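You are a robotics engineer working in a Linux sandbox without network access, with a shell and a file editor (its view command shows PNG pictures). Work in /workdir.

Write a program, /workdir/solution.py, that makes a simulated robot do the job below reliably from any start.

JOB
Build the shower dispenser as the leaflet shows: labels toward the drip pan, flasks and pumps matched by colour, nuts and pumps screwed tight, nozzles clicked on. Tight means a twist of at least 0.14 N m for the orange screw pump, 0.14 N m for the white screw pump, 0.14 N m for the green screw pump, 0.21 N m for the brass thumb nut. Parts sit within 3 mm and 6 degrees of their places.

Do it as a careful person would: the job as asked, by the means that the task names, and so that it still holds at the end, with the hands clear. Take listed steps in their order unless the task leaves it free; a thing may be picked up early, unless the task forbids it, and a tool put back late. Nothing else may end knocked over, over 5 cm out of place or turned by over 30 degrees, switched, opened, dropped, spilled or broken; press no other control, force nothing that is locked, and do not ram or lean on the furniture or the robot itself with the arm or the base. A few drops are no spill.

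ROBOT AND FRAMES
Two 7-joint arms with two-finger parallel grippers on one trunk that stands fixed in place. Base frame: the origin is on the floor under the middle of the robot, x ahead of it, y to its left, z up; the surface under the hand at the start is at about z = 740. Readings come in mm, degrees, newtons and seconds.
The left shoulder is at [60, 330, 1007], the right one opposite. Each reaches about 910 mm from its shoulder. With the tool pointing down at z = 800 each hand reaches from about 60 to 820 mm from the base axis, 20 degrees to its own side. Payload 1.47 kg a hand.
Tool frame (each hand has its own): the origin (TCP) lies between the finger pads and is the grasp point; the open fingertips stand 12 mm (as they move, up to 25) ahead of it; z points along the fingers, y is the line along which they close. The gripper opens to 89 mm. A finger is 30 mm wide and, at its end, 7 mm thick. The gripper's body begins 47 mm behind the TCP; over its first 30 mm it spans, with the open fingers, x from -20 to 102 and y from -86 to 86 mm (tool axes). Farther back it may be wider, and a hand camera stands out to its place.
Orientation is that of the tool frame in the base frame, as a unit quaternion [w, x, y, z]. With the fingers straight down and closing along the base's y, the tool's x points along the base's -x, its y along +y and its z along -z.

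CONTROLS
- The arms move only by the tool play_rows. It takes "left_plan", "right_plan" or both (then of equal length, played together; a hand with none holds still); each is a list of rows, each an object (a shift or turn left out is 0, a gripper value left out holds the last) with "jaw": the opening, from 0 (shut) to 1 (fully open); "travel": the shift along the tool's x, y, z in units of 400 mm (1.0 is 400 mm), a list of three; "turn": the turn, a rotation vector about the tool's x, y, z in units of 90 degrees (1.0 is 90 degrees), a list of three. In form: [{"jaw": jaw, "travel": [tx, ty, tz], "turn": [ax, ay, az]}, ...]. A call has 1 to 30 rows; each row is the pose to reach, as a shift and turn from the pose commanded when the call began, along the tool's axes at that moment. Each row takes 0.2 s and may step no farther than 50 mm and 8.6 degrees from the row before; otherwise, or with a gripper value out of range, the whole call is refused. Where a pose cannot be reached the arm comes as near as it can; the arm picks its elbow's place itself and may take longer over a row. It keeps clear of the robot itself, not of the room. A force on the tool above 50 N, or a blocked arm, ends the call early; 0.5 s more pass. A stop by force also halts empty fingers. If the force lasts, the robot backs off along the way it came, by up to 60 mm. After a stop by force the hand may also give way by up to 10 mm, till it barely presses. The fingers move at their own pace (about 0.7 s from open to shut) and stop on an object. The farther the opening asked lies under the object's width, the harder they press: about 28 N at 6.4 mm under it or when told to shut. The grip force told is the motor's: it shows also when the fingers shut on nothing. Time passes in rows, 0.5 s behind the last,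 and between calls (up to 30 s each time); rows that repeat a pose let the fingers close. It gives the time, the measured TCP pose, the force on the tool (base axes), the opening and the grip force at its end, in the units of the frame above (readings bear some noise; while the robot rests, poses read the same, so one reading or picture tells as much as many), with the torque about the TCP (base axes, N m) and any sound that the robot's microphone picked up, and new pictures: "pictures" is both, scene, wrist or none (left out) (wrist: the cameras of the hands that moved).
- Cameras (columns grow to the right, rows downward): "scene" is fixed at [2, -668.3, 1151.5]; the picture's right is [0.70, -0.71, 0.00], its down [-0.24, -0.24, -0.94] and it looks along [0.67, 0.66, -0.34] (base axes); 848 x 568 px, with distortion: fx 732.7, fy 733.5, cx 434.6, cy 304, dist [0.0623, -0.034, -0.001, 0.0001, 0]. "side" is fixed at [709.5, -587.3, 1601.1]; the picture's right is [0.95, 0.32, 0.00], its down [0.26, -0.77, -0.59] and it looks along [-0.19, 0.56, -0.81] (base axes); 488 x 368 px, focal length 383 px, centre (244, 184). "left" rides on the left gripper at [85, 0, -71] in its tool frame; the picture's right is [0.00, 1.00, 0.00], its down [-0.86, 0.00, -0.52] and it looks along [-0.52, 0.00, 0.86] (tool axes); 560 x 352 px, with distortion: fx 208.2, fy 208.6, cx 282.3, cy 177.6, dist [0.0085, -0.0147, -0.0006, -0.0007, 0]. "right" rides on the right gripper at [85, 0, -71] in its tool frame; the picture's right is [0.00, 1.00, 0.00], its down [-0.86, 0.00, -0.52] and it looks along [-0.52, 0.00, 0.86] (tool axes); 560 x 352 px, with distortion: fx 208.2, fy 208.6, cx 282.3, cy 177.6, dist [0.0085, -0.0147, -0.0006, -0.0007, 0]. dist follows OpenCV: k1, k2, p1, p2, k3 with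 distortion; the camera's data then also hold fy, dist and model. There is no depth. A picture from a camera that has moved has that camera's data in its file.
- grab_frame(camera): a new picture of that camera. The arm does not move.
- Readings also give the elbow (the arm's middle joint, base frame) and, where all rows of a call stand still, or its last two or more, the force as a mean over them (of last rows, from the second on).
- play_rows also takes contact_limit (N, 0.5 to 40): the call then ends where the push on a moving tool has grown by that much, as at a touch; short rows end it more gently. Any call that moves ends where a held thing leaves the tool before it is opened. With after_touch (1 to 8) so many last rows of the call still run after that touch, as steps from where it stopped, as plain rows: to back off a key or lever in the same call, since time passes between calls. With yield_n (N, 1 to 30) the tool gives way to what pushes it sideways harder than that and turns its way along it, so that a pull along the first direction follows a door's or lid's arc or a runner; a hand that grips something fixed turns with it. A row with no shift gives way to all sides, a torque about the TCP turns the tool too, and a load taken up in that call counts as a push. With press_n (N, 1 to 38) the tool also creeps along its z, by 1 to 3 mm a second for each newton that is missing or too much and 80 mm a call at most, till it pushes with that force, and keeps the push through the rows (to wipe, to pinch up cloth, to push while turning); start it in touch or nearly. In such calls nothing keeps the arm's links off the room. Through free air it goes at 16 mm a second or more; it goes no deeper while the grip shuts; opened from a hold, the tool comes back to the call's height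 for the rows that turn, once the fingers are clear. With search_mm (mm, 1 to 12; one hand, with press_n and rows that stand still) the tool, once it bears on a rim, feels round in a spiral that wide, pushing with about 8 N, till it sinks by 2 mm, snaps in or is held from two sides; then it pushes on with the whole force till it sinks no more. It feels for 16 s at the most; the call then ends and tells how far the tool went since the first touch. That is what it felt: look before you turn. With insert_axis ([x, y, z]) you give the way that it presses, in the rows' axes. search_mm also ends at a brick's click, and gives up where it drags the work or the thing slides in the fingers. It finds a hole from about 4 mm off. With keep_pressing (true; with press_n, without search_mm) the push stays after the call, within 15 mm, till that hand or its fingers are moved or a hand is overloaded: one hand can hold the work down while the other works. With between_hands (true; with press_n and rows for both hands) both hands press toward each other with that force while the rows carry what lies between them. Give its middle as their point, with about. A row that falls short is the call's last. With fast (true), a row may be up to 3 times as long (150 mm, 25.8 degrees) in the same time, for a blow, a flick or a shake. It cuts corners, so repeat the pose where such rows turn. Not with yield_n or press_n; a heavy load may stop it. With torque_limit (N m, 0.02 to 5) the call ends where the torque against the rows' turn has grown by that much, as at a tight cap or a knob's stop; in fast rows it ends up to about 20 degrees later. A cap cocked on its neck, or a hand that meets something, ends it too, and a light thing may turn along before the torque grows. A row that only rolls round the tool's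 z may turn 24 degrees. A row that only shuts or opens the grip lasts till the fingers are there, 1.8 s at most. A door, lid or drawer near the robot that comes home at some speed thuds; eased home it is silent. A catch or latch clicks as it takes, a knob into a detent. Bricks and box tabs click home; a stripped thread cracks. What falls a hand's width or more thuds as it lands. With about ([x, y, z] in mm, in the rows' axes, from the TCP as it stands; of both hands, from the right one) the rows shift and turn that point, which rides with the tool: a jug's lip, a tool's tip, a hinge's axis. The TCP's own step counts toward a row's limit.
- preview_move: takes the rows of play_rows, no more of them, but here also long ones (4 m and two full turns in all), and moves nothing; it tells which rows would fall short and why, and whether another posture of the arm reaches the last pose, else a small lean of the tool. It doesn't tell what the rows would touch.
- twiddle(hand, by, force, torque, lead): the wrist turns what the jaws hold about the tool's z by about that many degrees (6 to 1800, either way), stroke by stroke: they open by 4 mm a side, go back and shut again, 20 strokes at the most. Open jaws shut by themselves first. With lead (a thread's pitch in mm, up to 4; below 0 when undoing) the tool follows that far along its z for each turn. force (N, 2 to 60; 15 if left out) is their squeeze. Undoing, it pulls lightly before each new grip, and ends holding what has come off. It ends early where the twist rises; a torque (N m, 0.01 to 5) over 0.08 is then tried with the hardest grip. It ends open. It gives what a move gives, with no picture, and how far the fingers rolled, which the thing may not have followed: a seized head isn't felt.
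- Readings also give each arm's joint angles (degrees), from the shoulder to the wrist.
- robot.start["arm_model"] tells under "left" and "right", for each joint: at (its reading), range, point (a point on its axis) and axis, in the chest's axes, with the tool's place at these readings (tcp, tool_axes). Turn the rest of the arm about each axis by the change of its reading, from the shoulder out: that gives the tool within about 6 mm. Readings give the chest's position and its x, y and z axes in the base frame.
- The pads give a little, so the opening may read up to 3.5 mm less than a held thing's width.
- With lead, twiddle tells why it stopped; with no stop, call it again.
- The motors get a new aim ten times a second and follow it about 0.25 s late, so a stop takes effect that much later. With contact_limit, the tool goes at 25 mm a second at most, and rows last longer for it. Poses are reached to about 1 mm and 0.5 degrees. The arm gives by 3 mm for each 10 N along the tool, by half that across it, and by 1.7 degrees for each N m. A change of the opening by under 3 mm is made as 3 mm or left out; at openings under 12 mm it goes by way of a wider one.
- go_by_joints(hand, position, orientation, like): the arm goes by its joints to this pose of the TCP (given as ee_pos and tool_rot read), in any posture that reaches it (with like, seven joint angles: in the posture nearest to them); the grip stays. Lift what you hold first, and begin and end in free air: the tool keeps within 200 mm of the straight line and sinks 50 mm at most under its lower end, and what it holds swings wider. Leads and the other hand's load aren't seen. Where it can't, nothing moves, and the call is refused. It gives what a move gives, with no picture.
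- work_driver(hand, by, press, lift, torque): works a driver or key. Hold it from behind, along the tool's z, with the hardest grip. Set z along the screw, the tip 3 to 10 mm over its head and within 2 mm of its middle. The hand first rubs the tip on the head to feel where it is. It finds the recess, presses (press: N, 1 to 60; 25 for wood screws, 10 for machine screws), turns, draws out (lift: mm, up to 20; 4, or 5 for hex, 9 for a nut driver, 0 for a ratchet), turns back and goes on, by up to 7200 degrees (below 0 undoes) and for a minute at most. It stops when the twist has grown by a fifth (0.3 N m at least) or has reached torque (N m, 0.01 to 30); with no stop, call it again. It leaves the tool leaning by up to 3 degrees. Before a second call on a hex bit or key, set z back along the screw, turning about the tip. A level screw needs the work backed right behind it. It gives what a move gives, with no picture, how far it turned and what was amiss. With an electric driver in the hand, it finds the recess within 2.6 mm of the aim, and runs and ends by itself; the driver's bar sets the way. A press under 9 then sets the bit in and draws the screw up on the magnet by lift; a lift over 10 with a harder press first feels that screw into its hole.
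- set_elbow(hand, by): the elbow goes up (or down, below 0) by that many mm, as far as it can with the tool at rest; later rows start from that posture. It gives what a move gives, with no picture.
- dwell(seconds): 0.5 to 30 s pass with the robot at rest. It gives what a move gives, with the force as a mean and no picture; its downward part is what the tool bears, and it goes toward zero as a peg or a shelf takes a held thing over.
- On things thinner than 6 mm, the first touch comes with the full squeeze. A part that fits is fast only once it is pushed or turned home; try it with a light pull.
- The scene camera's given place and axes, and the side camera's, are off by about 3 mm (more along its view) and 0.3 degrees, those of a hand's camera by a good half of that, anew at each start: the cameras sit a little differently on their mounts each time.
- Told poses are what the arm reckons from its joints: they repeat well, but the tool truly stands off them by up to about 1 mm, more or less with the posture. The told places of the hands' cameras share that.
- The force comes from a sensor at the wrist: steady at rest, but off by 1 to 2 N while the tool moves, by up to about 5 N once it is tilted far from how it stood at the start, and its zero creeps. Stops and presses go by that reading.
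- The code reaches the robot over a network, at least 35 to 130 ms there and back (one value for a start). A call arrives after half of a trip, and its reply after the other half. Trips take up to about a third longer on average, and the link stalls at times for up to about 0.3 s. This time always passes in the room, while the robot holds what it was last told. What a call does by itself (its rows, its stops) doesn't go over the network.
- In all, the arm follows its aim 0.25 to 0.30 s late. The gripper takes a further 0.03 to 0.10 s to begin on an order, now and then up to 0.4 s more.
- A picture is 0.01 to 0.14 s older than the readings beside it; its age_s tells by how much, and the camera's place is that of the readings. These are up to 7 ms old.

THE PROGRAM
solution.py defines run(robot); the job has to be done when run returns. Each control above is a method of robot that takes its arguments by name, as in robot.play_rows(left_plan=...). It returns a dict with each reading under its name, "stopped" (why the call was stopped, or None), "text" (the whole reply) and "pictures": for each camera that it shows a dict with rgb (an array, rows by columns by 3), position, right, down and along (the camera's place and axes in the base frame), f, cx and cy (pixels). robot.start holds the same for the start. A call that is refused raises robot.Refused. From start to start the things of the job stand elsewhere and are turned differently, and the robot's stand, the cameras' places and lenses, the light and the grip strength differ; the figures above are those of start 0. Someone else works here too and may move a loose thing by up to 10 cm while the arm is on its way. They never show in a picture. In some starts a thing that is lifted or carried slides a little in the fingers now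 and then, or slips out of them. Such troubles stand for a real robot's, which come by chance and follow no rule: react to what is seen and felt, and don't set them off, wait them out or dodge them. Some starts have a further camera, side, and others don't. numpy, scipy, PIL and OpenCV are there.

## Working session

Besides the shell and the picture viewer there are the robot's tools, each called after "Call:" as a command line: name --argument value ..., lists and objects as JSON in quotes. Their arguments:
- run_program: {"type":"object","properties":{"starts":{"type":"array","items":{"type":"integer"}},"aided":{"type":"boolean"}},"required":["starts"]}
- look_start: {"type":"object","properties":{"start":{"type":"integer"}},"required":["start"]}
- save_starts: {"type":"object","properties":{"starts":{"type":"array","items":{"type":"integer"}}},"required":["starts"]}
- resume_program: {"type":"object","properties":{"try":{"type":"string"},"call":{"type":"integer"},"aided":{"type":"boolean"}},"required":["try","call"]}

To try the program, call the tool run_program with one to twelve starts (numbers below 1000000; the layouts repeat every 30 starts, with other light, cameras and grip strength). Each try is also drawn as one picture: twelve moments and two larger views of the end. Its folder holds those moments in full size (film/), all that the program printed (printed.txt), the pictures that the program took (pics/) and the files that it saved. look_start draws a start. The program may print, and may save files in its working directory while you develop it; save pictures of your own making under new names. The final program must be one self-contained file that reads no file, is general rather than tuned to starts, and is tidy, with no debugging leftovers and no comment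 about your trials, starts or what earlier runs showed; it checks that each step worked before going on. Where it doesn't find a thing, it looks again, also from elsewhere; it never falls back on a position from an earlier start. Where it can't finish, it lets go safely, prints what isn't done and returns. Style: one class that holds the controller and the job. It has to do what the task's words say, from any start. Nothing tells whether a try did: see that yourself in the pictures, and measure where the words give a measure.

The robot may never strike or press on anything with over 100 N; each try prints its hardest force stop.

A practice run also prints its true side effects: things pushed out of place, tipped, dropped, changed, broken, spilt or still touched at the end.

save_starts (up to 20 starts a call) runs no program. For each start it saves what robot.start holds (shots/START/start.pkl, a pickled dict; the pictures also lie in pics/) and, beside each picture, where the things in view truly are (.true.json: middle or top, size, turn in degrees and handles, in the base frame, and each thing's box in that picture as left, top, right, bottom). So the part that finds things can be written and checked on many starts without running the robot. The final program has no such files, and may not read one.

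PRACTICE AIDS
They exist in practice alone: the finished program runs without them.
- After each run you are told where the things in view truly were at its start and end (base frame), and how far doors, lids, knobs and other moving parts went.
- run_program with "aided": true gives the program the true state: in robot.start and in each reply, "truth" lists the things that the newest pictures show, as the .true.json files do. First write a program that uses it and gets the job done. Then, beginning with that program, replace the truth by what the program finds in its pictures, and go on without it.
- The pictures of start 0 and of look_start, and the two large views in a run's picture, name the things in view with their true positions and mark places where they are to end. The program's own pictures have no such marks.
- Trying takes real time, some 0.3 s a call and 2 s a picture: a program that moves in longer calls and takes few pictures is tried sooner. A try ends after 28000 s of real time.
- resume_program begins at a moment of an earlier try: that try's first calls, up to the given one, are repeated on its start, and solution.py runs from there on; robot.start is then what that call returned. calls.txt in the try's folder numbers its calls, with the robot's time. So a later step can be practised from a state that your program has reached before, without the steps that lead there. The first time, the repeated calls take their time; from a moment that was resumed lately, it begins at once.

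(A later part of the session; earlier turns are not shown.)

```bash
cd /workdir && wc -l dev/vis.py dev/vis2.py dev/vis3.py dev/job.py
```

```text
   441 dev/vis.py
   209 dev/vis2.py
   207 dev/vis3.py
  1045 dev/job.py
  1902 total
```

```bash
cd /workdir && sed -n 1,420p dev/job.py
```

```text
# --------------------------------------------------------------------------- grips and reach

SIDES = {"left": 1, "right": -1}
DOWN = np.diag([-1.0, 1.0, -1.0, 1.0])
OPEN, ROLLS, HEADROOM = 88.7, (15, 300), 20
GIVE = 0.8  # mm by which the commanded pose lies under the hand for each N of push
ANY_YAW, PITCHES = range(0, 360, 15), (0, -8, 8, -15, 15, -20, 20, -25, 25, -30, 30, -36, 36)
# Per kind: the width that is gripped, the lowest level of the fingertips, how far behind the tips
# the part's axis passes, the yaws of the hand, the turn that leaves the part looking the same,
# how far above its place the part meets the rim of what takes it, and how far above its place
# it stops before it is screwed or pressed home.
GRIPS = {
    "pan": Record(width=42, level=8, depth=8, yaws=(90, 270), period=180, entry=5, rest=0),
    "grid": Record(width=5.5, level=17, depth=6, yaws=(90, 270), period=180, entry=17, rest=0),
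    "flask": Record(width=44, level=72, depth=18, yaws=(0, 90, 180, 270), period=360, entry=14, rest=0),
    "sleeve": Record(width=22, level=72, depth=18, yaws=ANY_YAW, period=15, entry=126, rest=0),
    "yoke": Record(width=38, level=1.2, depth=4, yaws=(90, 270), period=180, entry=21, rest=0),
    "nut": Record(width=28, level=4, depth=8, yaws=ANY_YAW, period=15, entry=14, rest=8),
    "pump": Record(width=32, level=3, depth=8, yaws=ANY_YAW, period=15, entry=12, rest=6.5),
    "nozzle": Record(width=22, level=3, depth=8, yaws=(0, 180), period=360, entry=10, rest=5),
}
THREADS = {"nut": Record(lead=1.4, torque=0.34, calls=8), "pump": Record(lead=3.0, torque=0.24, calls=6)}
PECKS = [(0, 0, 0), (1, 0, 0), (-1, 0, 0), (0, 1, 0), (0, -1, 0), (0, 0, 0.4), (0, 0, -0.4)]
PECKS += [(size * np.cos(turn), size * np.sin(turn), 0) for size, count in ((1.9, 8), (3.0, 10))
          for turn in np.arange(count) * 2 * np.pi / count]
PROBES = [(0, 4), (0, 0), (2, 0), (-2, 0), (0, -2), (0, 2), (2.2, 2.2), (-2.2, -2.2), (2.2, -2.2), (-2.2, 2.2)]
NOTHING = np.zeros((0, 3))


def tool_pose(x, y, z, yaw, pitch=0.0):
    """A hand that points down; at yaw 0 its camera is on the robot's side."""
    return pose(x, y, z, yaw) @ twist([0, 0, 0, 0, pitch, 0]) @ DOWN


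def grasp_of(grip, yaw, pitch):
    """The tool's pose in the frame of the part that it holds."""
    lean = np.radians(pitch)
    height = grip.level + 15 * abs(np.sin(lean)) * (grip.level > 2) + grip.depth * np.cos(lean)
    return tool_pose(0, 0, height, yaw, pitch) @ pose(z=grip.depth - fingertip(grip.width))


def lowest(tool, opening):
    return carry(tool, corners_of(gripper_shape(opening)))[..., 2].min()


def overhang(grip, grasp):
    """How high over its support a part has to be let go, lest the fingertips touch first."""
    gap = lowest(grasp, grip.width)
    return 0.0 if gap > 0.5 else 3 - gap


def to_wrist(hand, tool):
    return tool[:3, 3] - 247 * tool[:3, 2] - [60, 330 * SIDES[hand], 1007]


def spare_reach(hand, tool):
    x, y, z = to_wrist(hand, tool) @ tool[:3, :3]
    return 649 - np.hypot(np.hypot(x, y) - 76, z)


def bearing(hand, tool):
    x, y, _ = to_wrist(hand, tool)
    return np.degrees(np.arctan2(y, x))


def heading(tool):
    return np.degrees(np.arctan2(-tool[0, 1], tool[1, 1]))


def roll_of(hand, tool):
    """The wrist's roll, from 0 to 360: at both ends the camera faces the shoulder."""
    return (SIDES[hand] * (heading(tool) - bearing(hand, tool)) + 20) % 360 - 20


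def path(hand, start, end, stride):
    """Rows from one tool pose to another that turn the way round which the wrist allows."""
    turn = SIDES[hand] * (roll_of(hand, end) - roll_of(hand, start)) + bearing(hand, end) - bearing(hand, start)
    lean = step_of(inverse(pose(yaw=turn) @ start) @ end)[3:]
    shift = end[:3, 3] - start[:3, 3]
    count = 1 + int(max(np.linalg.norm(shift) / stride, (abs(turn) + np.linalg.norm(lean)) / 8.2))
    rows = []
    for share in np.arange(1, count + 1) / count:
        rows.append(pose(yaw=share * turn) @ start @ twist([0, 0, 0, *share * lean]))
        rows[-1][:3, 3] = start[:3, 3] + share * shift
    return rows


def raised(frame, height):
    return pose(z=height) @ frame


def at_level(frame, level):
    return raised(frame, level - frame[2, 3])


def level_over(points, outline, tool):
    """The lowest level at which an outline that rides with the tool passes well over the points."""
    outline = carry(at_level(tool, 0), outline)
    aside = spatial.distance.cdist(outline[:, :2], points[:, :2])
    over = (points[:, 2] - outline[:, 2:] - 2 * (aside - 15).clip(0)).max()
    return max(over, TABLE_Z + 10 - outline[:, 2].min()) + HEADROOM


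def clearance(tool, opening, points):
    """How near the points come to the hand, up to 25 mm."""
    points = carry(inverse(tool), points)
    x, y, z = points.T
    near = (z < 50) & (abs(y) < 110) & (abs(x) < np.where(z > -45, 42, 130))
    return distance_to(gripper_shape(opening), points[near]).min(initial=25)


def effort_of(hand, tool, opening, points, level):
    """How awkward a tool pose is; infinite if the hand can't come down to it from the level."""
    spare = min(spare_reach(hand, tool), spare_reach(hand, at_level(tool, level)))
    roll = roll_of(hand, tool)
    if spare < 5 or not ROLLS[0] < roll < ROLLS[1] or lowest(tool, opening) < TABLE_Z + 0.5:
        return np.inf
    gap = clearance(tool, opening, points)
    return 12 / min(gap, 15) + 20 / min(spare, 40) + abs(roll - 50) / 200 if gap > 1.5 else np.inf


def pinches(part):
    """Where the pads can hold a part: a middle, the closing line, the line along which they may lie,
    the width, and half the length and breadth of what they touch."""
    x, y, z = axes = np.eye(3)
    middle, half = part.shape[0, MIDDLE], part.shape[0, HALF]
    if part.kind in ("pan", "grid"):
        half = np.r_[half[:2], {"pan": 9.75, "grid": 7.35}[part.kind]]
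        middle = half * z
    if not part.shape[0, ROUND]:
        long = half.argmax()
        found = [(middle, axes[axis], axes[long], 2 * half[axis], half[long], 0.4 * half[3 - axis - long])
                 for axis in range(3) if axis != long]
        return found + [(24 * z, x, y, 5.5, 12, 2)] * (part.kind == "grid")
    up = part.pose[2, :3]
    turns = np.degrees(np.arctan2(up[1], up[0])) + np.array(range(0, 180, 30) if abs(up[2]) > 0.8 else [0, -15, 15])
    found = [(middle, carry(pose(yaw=turn), y), z, 2 * half[0], half[2], 0) for turn in turns]
    if part.kind in ("nut", "nozzle"):
        found.append((middle, z, found[0][1], 2 * half[2], 0.7 * half[0], 0.7 * half[0]))
    if part.kind == "nozzle":
        found.append((14 * z - 14.5 * x, x, z, 51.3, 3.5, 0))
    return found


def grasps_from_above(part, points):
    """Grasps of a part in any pose, each as deep as the table and the points around allow."""
    for middle, across, along, width, length, breadth in pinches(part):
        middle, across, along = carry(part.pose, middle), part.pose[:3, :3] @ across, part.pose[:3, :3] @ along
        if abs(across[2]) > 0.55:
            continue
        patch = middle + np.array([u * along + v * np.cross(across, along) for u in np.arange(0.5 - length, length)
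                                   for v in np.linspace(-breadth, breadth, 5)])
        down, offsets = unit(across * across[2] - UP), np.linspace(-1, 1, 9) * max(0.82 * length, 13)
        for side, pitch, offset in itertools.product((1, -1), range(-60, 61, 10), offsets):
            frame = pose(*middle + offset * along)
            frame[:3, :3] = np.c_[np.cross(side * across, down), side * across, down]
            frame = frame @ twist([0, 0, 0, 0, pitch, 0])
            x, _, z = carry(inverse(frame), patch).T
            found = []
            for depth in (15, 11, 8, 5, 2, 0, -2, -4, -6):
                tool = frame @ pose(z=depth - fingertip(width))
                bite = np.sum((abs(x) < 14) & (z < depth - 0.5) & (z > depth - 28)) / 5
                if bite > 2.5 and lowest(tool, width) > TABLE_Z + 1 and (gap := clearance(tool, width + 7, points)) > 0:
                    effort = 12 / bite + 12 / (gap + 1) + abs(offset) / 40 + abs(pitch) / 40 + 3 * abs(across[2])
                    found.append(Record(grasp=inverse(part.pose) @ tool, width=width, effort=effort,
                                        opening=width + (14 if gap > 5 else 7)))
                    if gap > 4:
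                        break
            yield from sorted(found, key=lambda hold: hold.effort)[:1]


def ways_to_lay(part, hold):
    """Poses in which a held part can be let go on the table, and how far each is from standing well."""
    held, points = inverse(hold.grasp), surface(Record(shape=part.shape, pose=np.eye(4)), 8)
    upright = np.degrees(np.arctan2(held[0, 2], -held[2, 2]))
    half = part.shape[0, HALF]
    steady = 0 if part.kind == "pump" else 0.65 * np.degrees(np.arctan2(half[:2].min(), half[2]))
    for pitch in {round(np.clip(wrap(upright + turn), -limit, limit)) for turn in (0, 90, 180, 270) for limit in (40, 50, 60)}:
        tool = tool_pose(0, 0, 0, 0, pitch)
        lies = tool @ held
        tilt, foot = tilt_of(lies), carry(lies, points)[:, 2].min()
        tilt = min(tilt, 180 - tilt) if part.kind in REVERSIBLE else tilt
        drop = max(0, foot + 1.5 - lowest(tool, hold.width))
        x, y, z = carry(lies, part.shape[0, MIDDLE])
        cost = tilt / 8 if tilt < steady else 14 + (z - foot) / 3 + 8 * (tilt > 125)
        if drop < 8:
            yield cost + drop / 2 + abs(pitch) / 30, pose(-x, -y, TABLE_Z + drop - foot) @ lies


def shifts_for_room(part, others, yaw):
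    """Level shifts of a part that nothing bars and that give it more room, each with what it gains."""
    points = np.vstack([surface(other, 10) for other in others]) - middle_of(part)
    outline = surface(part, 8) + 2 * UP
    points = points[points[:, 2] > outline[:, 2].min() - middle_of(part)[2]]

    def gap(shift):
        return min(distance_to(other.shape, carry(inverse(other.pose), outline + shift)).min() for other in others)

    def room(shift):
        x, y, z = (points - shift).T
        return min((np.hypot(x, y) - 0.5 * z.clip(0)).min(), 30) - abs(middle_of(part)[0] + shift[0] - 530) / 6

    wedged, cramped = min(gap(0), 0) - 1, room(np.zeros(3))
    for turn in range(0, 360, 15):
        shifts = carry(pose(yaw=yaw + turn), np.outer(np.arange(8, 110 + part.shape[0, HALF].max(), 8), [1, 0, 0]))
        free = itertools.takewhile(lambda shift: gap(shift) > wedged and (outline + shift)[:, 0].min() > 385, shifts)
        gains = [(room(shift) - cramped - np.linalg.norm(shift) / 30, shift) for shift in free]
        if len(gains) > 1:
            yield max(gains[1:], key=lambda gain: gain[0])


def pushing_poses(part, way):
    """Poses of the shut hand just behind a part that it is to push, each with how awkward it is."""
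    outline, middle = surface(part, 3), middle_of(part)
    along, across, height = (outline - middle * [1, 1, 0]).dot(np.c_[way, np.cross(UP, way), UP]).T
    tips = corners_of(gripper_shape(0)[:2]).reshape(-1, 3)
    asides = np.linspace(-1, 1, 5) * min(abs(across).max() + 3, 30)
    for yaw, pitch, rise, aside in itertools.product(range(0, 360, 30), range(-40, 41, 10), (1.8, 14, 28), asides):
        tool = tool_pose(0, 0, 0, yaw + np.degrees(np.arctan2(way[1], way[0])), pitch) @ pose(z=-fingertip(0))
        tool = raised(tool, max(height.min(), TABLE_Z) + rise - lowest(tool, 0))
        ends = carry(tool, tips[tips[:, 2] > 0])
        met = (abs(across - aside) < abs(ends @ np.cross(UP, way)).max() - 2) & (height > ends[:, 2].min() + 3)
        if met.any():
            tool[:2, 3] += (middle + aside * np.cross(UP, way) + (along[met].min() - (ends @ way).max() - 4) * way)[:2]
            yield abs(pitch) / 30 + rise / 14 + abs(aside) / 12 + abs(wrap(yaw, 90)) / 20, tool


def fair_fit(part):
    """How well a part has to fit a view; white ones and fallen steel show few of their edges."""
    return 0.24 if part.colour == "white" or part.colour == "steel" and tilt_of(part.pose) > 1 else 0.33


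def gap_between(first, second):
    """The distance between two poses, and the angle between them."""
    step = step_of(inverse(first) @ second)
    return np.linalg.norm(step[:3]), np.linalg.norm(step[3:])


# -------------------------------------------------------------------------------- the job

ATTEMPTS, FAIR_SHARE, PRINTED = 20, 0.22, 0.022
LOOSE_PARTS = [("flask", "orange"), ("flask", "green"), *[("sleeve", "black")] * 2, ("pan", "blue"),
               ("yoke", "steel"), ("grid", "steel"), ("flask", "white"), *[("nut", "brass")] * 2,
               ("pump", "orange"), ("pump", "green"), ("pump", "white"), *[("nozzle", "black")] * 3]


class Builder:
    """Moves the two arms, keeps track of the parts and builds the dispenser.

    One hand works at a time. Whatever goes amiss raises a RuntimeError; the step is then taken
    up again, after what is held has been put back and what is lost has been found.
    """

    def __init__(self, robot):
        self.robot, self.now = robot, robot.start
        self.aim = {hand: self.tool(hand) for hand in SIDES}
        self.mounts, self.tints = dict.fromkeys(SIDES, MOUNT), dict.fromkeys(SIDES)
        self.base = new_part("base", "black", np.eye(4))
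        self.parts, self.fixtures, self.pockets = [], [], {}
        self.hand, self.sighted_by, self.held = "right", None, None
        self.rounds, self.mishaps = 0, []

    # ---- moving

    def tool(self, hand=None):
        hand = hand or self.hand
        frame = pose(*self.now[hand + "_ee_pos"])
        frame[:3, :3] = Rotation.from_quat(np.roll(self.now[hand + "_tool_rot"], -1)).as_matrix()
        return frame

    def width(self):
        return self.now[self.hand + "_grip_width"]

    def rows(self, poses):
        rows, turn = [], np.zeros(3)
        for frame in poses:
            shift, short = np.split(step_of(inverse(self.aim[self.hand]) @ frame), 2)
            turn = min(short, short - 360 * unit(short), key=lambda way: np.linalg.norm(way - turn))
            rows.append({"travel": (shift / 400).tolist(), "turn": (turn / 90).tolist()})
        return rows

    def play(self, poses, opening=None, **options):
        """Plays tool poses as rows, keeps track of the commanded pose and tells whether it is reached."""
        rows = self.rows(poses)
        if opening is not None:
            rows[0]["jaw"] = float(np.clip(opening / OPEN, 0, 1))
        self.now = self.robot.play_rows(**{self.hand + "_plan": rows}, **options)
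        miss = step_of(inverse(poses[-1]) @ self.tool())
        arrived = (not self.now["stopped"] and "press_n" not in options
                   and np.linalg.norm(miss[:3]) < 4 and np.linalg.norm(miss[3:]) < 2)
        push = self.now[self.hand + "_wrist_force"][2]
        if arrived:
            self.aim[self.hand] = poses[-1] @ twist(miss * (0.15 if np.linalg.norm(miss[:3]) < 1.5 else 0.7))
        else:
            self.aim[self.hand] = raised(self.tool(), -GIVE * push * (push > 3.5))
        if self.now.get("heard"): note("heard", self.now["heard"], self.tool()[:3, 3])  # dev
        if part := self.held:
            part.pose = self.tool() @ inverse(part.grasp)
            if self.width() < 1.5:
                self.held, part.lost = None, True
                note("SLIP from", show(part.origin), "at", show(part.pose), "to", show(poses[-1] @ inverse(part.grasp)), self.now["stopped"])  # dev
                raise RuntimeError(f"{part.name} slipped out of the fingers")
        return arrived

    def follow(self, rows, opening=None, **options):
        """Plays any number of rows and tells whether the last was reached."""
        while len(rows) > 20:
            if not self.play(rows[:16], opening, **options):
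                return False
            rows = rows[16:]
        return self.play(rows, opening, **options)

    def move(self, target, opening=None, stride=40, rest=0, **options):
        """Goes straight to a pose and tells whether it got there."""
        return self.follow(path(self.hand, self.aim[self.hand], target, stride) + [target] * rest, opening, **options)

    def go(self, target, opening=None, **options):
        """Goes to a pose through what should be free air."""
        if not self.move(target, opening, **options):
            note("short", show(target), show(self.tool()), self.now[self.hand + "_joint angles"], extra(self.now))  # dev
            if self.now["stopped"] or not self.move(target, opening, **options):
                raise RuntimeError(f"the {self.hand} hand did not get where it should")

    def top(self):
        return max([surface(part)[:, 2].max() for part in self.parts if part is not self.held and not part.lost]
                   + [TABLE_Z + POST_TOP])

    def travel(self, target, opening=None):
        """Takes the empty hand up over everything, across and down to a pose."""
        start, outline = self.aim[self.hand], corners_of(gripper_shape(20)).reshape(-1, 3)
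        depth = max((outline @ -row[2, :3]).max() for row in [start] + path(self.hand, start, target, 40))
        level = self.top() + depth + HEADROOM
        if start[2, 3] < level - 1:
            self.go(at_level(start, level))
        self.go(at_level(target, max(level, target[2, 3])), opening)
        if target[2, 3] < level - 1:
            self.go(target, contact_limit=8)

    def convey(self, target):
        """Carries the held part to above a pose, slowly and no higher than what lies in the way demands."""
        hand = Record(shape=gripper_shape(self.width()), pose=np.eye(4))
        outline = np.vstack([surface(hand, 14), carry(inverse(self.tool()), surface(self.held, 8))])
        points = np.vstack([surface(other, 10) for other in self.known() if other is not self.held])
        rows = [self.aim[self.hand]] + path(self.hand, self.aim[self.hand], target, 20)
        levels = np.maximum.accumulate([max(level_over(points, outline, row), rows[0][2, 3]) for row in rows])
        slope = 25 * np.arange(len(rows))
        levels = np.maximum.accumulate((levels - slope)[::-1])[::-1] + slope
        rows = [at_level(row, level) for row, level in zip(rows, levels)]
        note(" convey", np.round(levels[::3] + (outline @ target[2, :3]).min() - TABLE_Z).astype(int))  # dev
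        if not self.follow(path(self.hand, self.aim[self.hand], rows[0], 25) + rows[1:]):
            self.go(at_level(self.aim[self.hand], levels[-1]), stride=20)
            self.go(rows[-1], stride=20)

    def reaches(self, poses):
        """Whether the arm could pass through the poses."""
        poses = [self.aim[self.hand]] + poses
        rows = sum((path(self.hand, *leg, 1e3)[::-7][::-1] for leg in zip(poses, poses[1:])), [])
        reply = self.robot.preview_move(**{self.hand + "_plan": self.rows(rows)})
        if "would fall short: row" in reply["text"]: note("preview", reply["text"][:150])  # dev
        return "would fall short: row" not in reply["text"]

    def grip(self, opening):
        self.play([self.aim[self.hand]] * 2, opening)

    def raise_elbow(self):
        """An elbow that has swung far out leaves the shoulder no room to turn."""
        if abs(self.now[self.hand + "_joint angles"][2]) > 35:
            self.now = self.robot.set_elbow(hand=self.hand, by=200)

    def park(self):
        side = SIDES[self.hand]
        self.travel(tool_pose(400, 400 * side, 1100, 40 * side))

    def switch(self, hand):
        if hand != self.hand:
            self.park()
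            self.hand = hand
        self.raise_elbow()

    # ---- looking

    def look(self):
        self.play([self.aim[self.hand]] * 2, pictures="wrist")
        lens, tool = self.now["pictures"][self.hand], self.tool()
        axes = np.transpose([lens["right"], lens["down"], lens["along"]])
        tool[:3, :3] = Rotation.from_matrix(axes @ MOUNT[:3, :3].T).as_matrix()
        image = cv2.GaussianBlur(np.asarray(lens["rgb"], np.float32), (0, 0), 0.6)
        return Record(image=image, lens=lens, tool=tool, mount=self.mounts[self.hand], hand=self.hand,
                      tint=self.tints[self.hand], opening=self.width(), masks=None, layers={})

    def known(self):
        return [part for part in self.parts + self.fixtures if not part.lost]

    def obstacles(self, but=None, also=()):
        return np.vstack([surface(other) for other in self.known() + list(also) if other is not but])

    def tour(self):
        """Views of the whole table, by both hands."""
        views = []
        for hand, side in SIDES.items():
            self.switch(hand)
            for x, y, z, yaw in ((470, 290, 1000, 15), (620, 290, 1000, 15), (590, 280, 980, 90),
                                 (570, 40, 950, 90), (540, 20, 950, 180), (580, 10, 950, 0)):
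                self.travel(tool_pose(x, side * y, max(z, self.top() + 50), side * yaw), OPEN)
                views.append(self.look())
                self.raise_elbow()
        return views

    def look_around(self, part):
        """Views of a part from four sides, from nearer if it is not lost."""
        self.rounds += 1
        middle, level, options = middle_of(part), self.top() + 50, []
        points = self.obstacles()
        if part.lost:
            middle[2] = TABLE_Z
        heights = [level] if part.lost else [*np.arange(middle[2] + 70, level, 40), level]
        for hand, yaw, height, slope in itertools.product(SIDES, range(0, 360, 30), heights, (0.2, 0.5, 0.85)):
            tool = pose(*middle[:2], 0, yaw + 11 * self.rounds) @ tool_pose(85 - slope * (height + 71 - middle[2]), 0, height, 0)
```

```bash
cd /workdir && sed -n 420,760p dev/job.py
```

```text
            tool = pose(*middle[:2], 0, yaw + 11 * self.rounds) @ tool_pose(85 - slope * (height + 71 - middle[2]), 0, height, 0)
            if effort_of(hand, tool, OPEN, NOTHING, level) < np.inf and clearance(tool, OPEN, points) > 20:
                eye = (tool @ MOUNT)[:3, 3]
                cost = np.linalg.norm(eye - middle) + 120 * (hand != self.hand)
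                cost += 0 if part.lost else 500 * hidden_share(part, eye, self.known())
                options.append(Record(hand=hand, tool=tool, way=unit(eye - middle), cost=cost))
        chosen, views = [], []
        while options and len(chosen) < 4:
            chosen.append(options.pop(np.argmin([option.cost for option in options])))
            for option in options:
                option.cost += 500 * max(0, 1 - np.linalg.norm(option.way - chosen[-1].way) / 0.8) ** 2
        for option in sorted(chosen, key=lambda one: (one.hand != self.hand, roll_of(one.hand, one.tool))):
            self.switch(option.hand)
            if self.reaches([at_level(option.tool, level), option.tool]):
                self.travel(option.tool, OPEN)
                views.append(self.look())
        return views

    def sees(self, part, views, freedoms):
        """Fits the part to the views and tells whether it is really there."""
        before = part.pose
        quality = fit(part, views, self.known(), freedoms)
        share = colour_share(part, views, self.known())
        note(" see", part.kind, len(views), show(inverse(before) @ part.pose), f"q{quality:.2f} s{share:.2f}")  # dev
        if quality > fair_fit(part) and not share < FAIR_SHARE:
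            return True
        part.pose = before
        return False

    def read_label(self, flask, views):
        """Turns the flask's frame to its label, or else to a side that no view shows."""
        marks = label_marks(flask, views, self.known())
        note(" label", np.round(marks * 100, 1))  # dev
        flask.pose = flask.pose @ pose(yaw=90 * np.argmax(np.nan_to_num(marks, nan=PRINTED)))
        return (marks > PRINTED).any()

    def survey(self):
        """Finds the base and all loose parts, and how the cameras sit on the hands."""
        self.parts, self.fixtures = [], []
        views = self.tour()
        self.tints = {hand: table_tint([view for view in views if view.hand == hand]) for hand in SIDES}
        for view in views:
            view.tint = self.tints[view.hand]
        if search(self.base, views, []) < 0.15:
            raise RuntimeError("the base is not to be seen")
        self.parts = [self.base]
        self.adjust_cameras(views)
        for kind, colour in LOOSE_PARTS:
            part = new_part(kind, colour, pose(*self.base.pose[:3, 3]))
            part.lost = search(part, views, self.known(), {"yoke": 16, "pump": 81.3}.get(kind, 0)) < 0.2
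            self.parts.append(part)
        self.adjust_cameras(views)
        self.pockets = pocket_colours(self.base, views)
        for part in self.known()[1:]:
            part.lost = not self.sees(part, views_of(part, views, 4), on_table(part, 2))
            if part.kind == "flask" and not part.lost and not self.read_label(part, views):
                self.read_label(part, views + self.look_around(part))
        self.fixtures = [new_part("leaflet", "white", leaflet_in(views))]
        self.add_holders()

    def add_holders(self):
        """The trestle stands under the yoke and the rack under the pumps."""
        for part in self.parts:
            if part.lost:
                self.find(part)
        pumps = [part.pose[:2, 3] for part in self.loose("pump")]
        x, y = max((first - second for first, second in itertools.combinations(pumps, 2)), key=np.linalg.norm)
        self.fixtures += [new_part("trestle", "wood", at_level(self.loose("yoke")[0].pose, TABLE_Z)),
                          new_part("rack", "wood", pose(*np.mean(pumps, 0), TABLE_Z, np.degrees(np.arctan2(-x, y))))]

    def adjust_cameras(self, views):
        for hand in SIDES:
            self.mounts[hand] = calibrate([view for view in views if view.hand == hand], self.base, self.known())

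    def find(self, part):
        """Looks for a lost part near where it was, else all over the table, and then closely."""
        part.seat, guess = None, part.pose
        for views in (lambda: self.look_around(part), self.tour):
            views, others = views(), self.known()
            if locate(part, views, others) > 0.2:
                part.lost = False
                near = self.look_around(part)
                quality = locate(part, near, others, everywhere=False)
                note("found", part.name, show(part.pose), round(tilt_of(part.pose)), middle_of(part), round(quality, 2))  # dev
                if quality > fair_fit(part) + 0.09:
                    if part.kind == "flask" and tilt_of(part.pose) < 1:
                        self.read_label(part, views + near)
                    part.seat, part.not_at = self.seat_under(part), []
                    return views + near
                part.not_at = part.not_at[-2:] + [middle_of(part)]
            part.pose, part.lost = guess, True
        if DEV: raise KeyError("lost")  # dev
        raise RuntimeError(f"{part.name} is not to be found")

    def check_around(self, places, views):
        """Makes sure of the loose parts near places where something has fallen."""
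        for part in self.parts[1:]:
            near = np.linalg.norm((middle_of(part) - places)[:, :2], axis=1).min() < 170
            if near and part.seat is None and not part.lost:
                part.lost = not (self.sees(part, views_of(part, views, 4, self.known()), on_table(part, 2))
                                 or self.sees(part, self.look_around(part), on_table(part, 2)))

    def seat_under(self, part):
        """How a part sits on the dispenser, if it has been found in a place of its own."""
        grip = GRIPS[part.kind]
        for kind, colour, seat in self.steps():
            off = inverse(self.base.pose @ seat) @ part.pose
            x, y, z = off[:3, 3]
            skew = wrap(yaw_of(off), grip.period)
            if ((kind, colour) == (part.kind, part.colour) and np.hypot(x, y) < 4 and -4 < z < grip.rest + 3.5
                    and tilt_of(off) < 5 and abs(skew) < 8):
                return seat @ pose(z=np.clip(z, 0, grip.rest), yaw=yaw_of(off) - skew)
        return None

    def inspect(self):
        """Looks at the dispenser from two sides and brings the poses of its parts up to date."""
        views, side = [], SIDES[self.hand]
        x, y, _ = self.base.pose[:3, 3]
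        for dx, dy, yaw in ((-10, -20, 90), (5, 0, 0)):
            self.travel(tool_pose(x + dx, y + side * dy, self.top() + 55, side * yaw), OPEN)
            views.append(self.look())
        freedoms = np.diag([1.5, 1.5, 0.7, 0.05, 0.05, 0.4])
        if not self.sees(self.base, views, freedoms):
            search(self.base, views, [])
            if not self.sees(self.base, views, freedoms):
                raise RuntimeError("the base is not to be seen")
        for part in self.parts:
            if part.seat is not None:
                part.pose = self.base.pose @ part.seat
        self.sighted_by = self.hand
        return views

    def mind_slide(self):
        """Allows for how far the held part has slid between the pads; tells whether that could be seen."""
        part = self.held
        part.last_view = self.look()
        slide = slide_between(part.first_view, part.last_view, part.shape, inverse(part.first_grasp))
        if slide is not None:
            part.grasp = part.first_grasp @ inverse(slide)
            part.pose = self.tool() @ inverse(part.grasp)
        return slide is not None

    # ---- planning

    def loose(self, kind, colour=None):
        return [part for part in self.parts if part.kind == kind and colour in (None, part.colour) and part.seat is None]

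    def seated(self, kind, seat):
        return next((part for part in self.parts if part.kind == kind and part.seat is not None
                     and gap_between(part.seat, seat)[0] < 15), None)

    def wariness(self, tool):
        """How much a tool pose is like those at which the hand has been held up."""
        gaps = [gap_between(tool, mishap) for mishap in self.mishaps]
        return sum(8 * np.exp(-(distance / 25) ** 2 - (angle / 22) ** 2) for distance, angle in gaps)

    def plans(self, part, goal, pitches=PITCHES, also=()):
        """Hands and grasps that bring the part to the goal, the easiest first."""
        grip, plans, top = GRIPS[part.kind], [], self.top()
        points = self.obstacles(part, also)
        foot = top + HEADROOM - corners_of(part.shape)[..., 2].min() * (pitches != [0])
        for pitch, hand in itertools.product(pitches, SIDES):
            cost = abs(pitch) / 10 + 0.7 * (hand != self.hand)
            if len(plans) > 5 and cost + 2.6 > sorted(plan.effort for plan in plans)[5]:
                continue
            grasps = {yaw: grasp_of(grip, yaw, pitch) for yaw in grip.yaws}
            drop = overhang(grip, grasps[grip.yaws[0]])
            pick, place = ({yaw: effort_of(hand, frame @ grasp, grip.width + room, points, max(foot + grasp[2, 3], top + 50))
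                            for yaw, grasp in grasps.items()}
                           for frame, room in ((part.pose, 12), (raised(goal, drop), 8)))
            for here in grip.yaws:
                there = min((yaw for yaw in grip.yaws if (yaw - here) % grip.period == 0), key=place.get)
                effort = cost + pick[here] + place[there] + part.tried.count((hand, pitch, here))
                effort += self.wariness(part.pose @ grasps[here])
                if effort < np.inf:
                    plans.append(Record(effort=effort, part=part, hand=hand, grasp=grasps[here], width=grip.width,
                                        opening=grip.width + 12, out=UP, key=(hand, pitch, here), goal=goal @ pose(yaw=there - here),
                                        level=max(foot + grasps[here][2, 3], top + 50)))
        return sorted(plans, key=lambda plan: plan.effort)

    def choose(self, plans):
        """The first of the plans whose poses the arm can really reach."""
        for plan in plans[:20]:
            self.switch(plan.hand)
            stops = [frame @ plan.grasp for frame in (plan.part.pose, plan.goal)]
            if self.reaches([frame for stop in stops
                             for frame in (at_level(stop, plan.level), stop, at_level(stop, plan.level))]):
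                plan.part.tried.append(plan.key)
                note("plan", plan.key, round(plan.effort, 1))  # dev
                return plan
        return None

    def free_spots(self, part, lies, yaws):
        """Poses on the bare table of a part that lies so over the origin, the roomiest first."""
        things = spatial.cKDTree(self.obstacles(part)[:, :2])
        outline = surface(Record(shape=part.shape, pose=lies), 15)
        places = np.array(list(itertools.product(range(420, 640, 15), range(-450, 451, 25), [0])))
        spots = []
        for yaw in yaws:
            points = (places[:, None] + carry(pose(yaw=yaw), outline))[..., :2]
            room = np.minimum(things.query(points)[0], 1.5 * (points[..., 0] - 380)).min(1)
            merit = room.clip(None, 100) - abs(places[:, 1]) / 20 - places[:, 0] / 20
            spots += [(merit[index], pose(*places[index], yaw) @ lies) for index in np.argsort(-merit)[:90] if room[index] > 10]
        return [spot for _, spot in sorted(spots, key=lambda pair: -pair[0])]

    def holds(self, part):
        """Hands and grasps that can take a part however it lies."""
        points, holds, level = self.obstacles(), [], self.top() + 70
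        away = np.linalg.norm(points - middle_of(part), axis=1)
        around = np.vstack([points[away < 70], points[(away >= 70) & (away < 300)][::3]])
        for hold, hand in itertools.product(grasps_from_above(part, around), SIDES):
            tool = part.pose @ hold.grasp
            key = (hand, *np.round(tool[:3, 2] * 4), *np.round(tool[:3, 3] / 15))
            effort = hold.effort + effort_of(hand, tool, hold.opening, NOTHING, level)
            effort += self.wariness(tool) + part.tried.count(key)
            if effort < np.inf:
                holds.append(Record(**{**vars(hold), "effort": effort + 0.5 * (hand != self.hand)},
                                    part=part, hand=hand, out=-tool[:3, 2], key=key, level=level))
        note("holds", len(holds))  # dev
        return holds

    def plans_to_lay(self, part):
        """Plans that put a part on the table: upright, else with its top toward the robot for the next grip."""
        points, plans, kinds = self.obstacles(part), [], []
        options = [(hold.effort + cost, hold, lies) for hold in self.holds(part) for cost, lies in ways_to_lay(part, hold)]
        for cost, hold, lies in sorted(options, key=lambda option: option[0]):
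            kind = (hold.hand, *np.round((part.pose @ hold.grasp)[:3, [0, 2]].ravel() * 4), round(tilt_of(lies) / 20))
            if kind in kinds:
                continue
            kinds.append(kind)
            efforts = [(effort_of(hold.hand, spot @ hold.grasp, hold.width + 8, points, hold.level)
                        + 2 * spot[0, 2] + rank / 200, rank, spot)
                       for rank, spot in enumerate(self.free_spots(part, lies, range(0, 360, 30))) if rank % 5 == 0]
            effort, _, spot = min(efforts, default=(np.inf, 0, None))
            if effort < np.inf:
                plans.append(Record(**{**vars(hold), "effort": cost + effort, "goal": spot}))
            if len(plans) == 16 or len(kinds) == 40:
                break
        return sorted(plans, key=lambda plan: plan.effort)

    def plans_to_turn(self, part, goal):
        """Plans that take a lying pump straight to its goal."""
        points, plans = self.obstacles(part), []
        for hold in self.holds(part):
            if (lean := 180 - tilt_of(hold.grasp)) < 70:
                level = self.top() + HEADROOM + TUBE + hold.grasp[2, 3]
                effort, yaw = min((effort_of(hold.hand, goal @ pose(yaw=yaw) @ hold.grasp, hold.width + 8, points, level), yaw)
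                                  for yaw in range(0, 360, 20))
                if effort < np.inf:
                    plans.append(Record(**{**vars(hold), "effort": hold.effort + effort + lean / 20, "goal": goal @ pose(yaw=yaw)}))
        return sorted(plans, key=lambda plan: plan.effort)[::2]

    def plans_to_push(self, part):
        """Plans that push a part with the shut fingers toward where it has more room."""
        others, plans, level = [other for other in self.known() if other is not part], [], self.top() + 50
        points, itself = np.vstack([surface(other, 9) for other in others]), surface(part)
        for gain, shift in sorted(shifts_for_room(part, others, yaw_of(self.base.pose)), key=lambda pair: -pair[0]):
            found, poses = [], sorted(pushing_poses(part, unit(shift)), key=lambda pair: pair[0])
            shifts = [pose(*length * unit(shift)) for length in np.arange(0, min(np.linalg.norm(shift) + 10, 140), 11)]
            for (cost, tool), hand in itertools.product(poses, SIDES):
                if len(found) < 60 and effort_of(hand, tool, 0, itself, level) < np.inf:
                    stroke = (effort_of(hand, step @ tool, 0, points, level) for step in shifts)
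                    if len(efforts := list(itertools.takewhile(np.isfinite, stroke))) > 2:
                        effort = cost + np.mean(efforts) + self.wariness(tool) - gain / 3 - len(efforts) / 2
                        found.append(Record(effort=effort, part=part, hand=hand, grasp=inverse(part.pose) @ tool,
                                            goal=shifts[len(efforts) - 1] @ part.pose, key=None, level=level))
            plans += sorted(found, key=lambda plan: plan.effort)[:4]
            if len(plans) > 12:
                break
        note("pushes", len(plans))  # dev
        return sorted(plans, key=lambda plan: plan.effort)

    # ---- handling

    def approach(self, plan):
        """Brings the open fingers round the part, looking at it twice on the way, and shuts them."""
        part, grasp, views, count = plan.part, plan.grasp, [], len(self.mishaps)
        above = surface(part)[:, 2].max() + 15 - lowest(part.pose @ grasp, plan.width)
        back = pose(*plan.out * min(above / plan.out[2], 70))
        self.travel(at_level(back @ part.pose @ grasp, self.top() + 50), OPEN)
        for shift in (3, 1.2):
            view = self.look()
            if views_of(part, [view], 1) and hidden_share(part, (view.tool @ view.mount)[:3, 3], self.known()) < 0.5:
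                views.append(view)
                if not self.sees(part, [view], on_table(part, shift)):
                    part.lost, self.mishaps = True, self.mishaps[:count]
                    raise RuntimeError(f"{part.name} is not where it was")
            if shift == 3:
                self.mishaps.append(part.pose @ grasp)
                self.go(back @ part.pose @ grasp, plan.opening, contact_limit=8)
        fit(part, views, self.known(), on_table(part, 1, 0.5))
        if not self.move(part.pose @ grasp, contact_limit=6):
            self.move(part.pose @ grasp, contact_limit=4)
        if gap_between(part.pose @ grasp, self.tool())[0] < 3:
            self.grip(0)
        note(" grip", self.width(), show(inverse(part.pose @ grasp) @ self.tool()))  # dev
        if abs(self.width() - plan.width) > 2.5:
            part.lost = True
            self.grip(plan.opening)
            self.go(back @ self.aim[self.hand])
            raise RuntimeError(f"{part.name} did not come between the fingers")
        self.mishaps.pop()

    def pick(self, plan):
        part = plan.part
        self.approach(plan)
        held = inverse(self.tool()) @ part.pose
        held[1, 3] = inverse(plan.grasp)[1, 3]
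        self.held, part.grasp, part.origin = part, inverse(held), part.pose
        part.first_view, part.first_grasp = self.look(), part.grasp
        if not self.move(pose(*25 * plan.out) @ self.aim[self.hand], contact_limit=10) and self.now["stopped"]:
            self.mishaps.append(part.origin @ part.grasp)
            self.move(part.origin @ part.grasp, contact_limit=15)
            part.lost = True
            self.let_go()
            raise RuntimeError(f"{part.name} is caught")

    def let_go(self):
        part, self.held = self.held, None
        self.grip(self.width() + 8)
        self.go(raised(self.aim[self.hand], 45))

    def hover(self, goal):
        """Brings the held part over a goal and tells whether its pose in the hand is still known."""
        self.convey(goal @ self.held.grasp)
        known = self.mind_slide()
        self.go(at_level(goal @ self.held.grasp, self.aim[self.hand][2, 3]))
        return known

    def put_down(self, spot):
        part = self.held
        self.hover(spot)
        self.move(raised(spot @ part.grasp, 25), contact_limit=6)
        self.move(raised(spot @ part.grasp, -2), stride=10, contact_limit=4)
        self.let_go()
        part.pose = spot

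    def set_aside(self, part, goal, pitches=PITCHES, also=()):
        """Moves a part to a spot on the table from which it can be brought to its goal."""
        for spot in self.free_spots(part, pose(z=TABLE_Z), (0, -15, 15))[:90:3]:
            part.pose, stands = spot, part.pose
```

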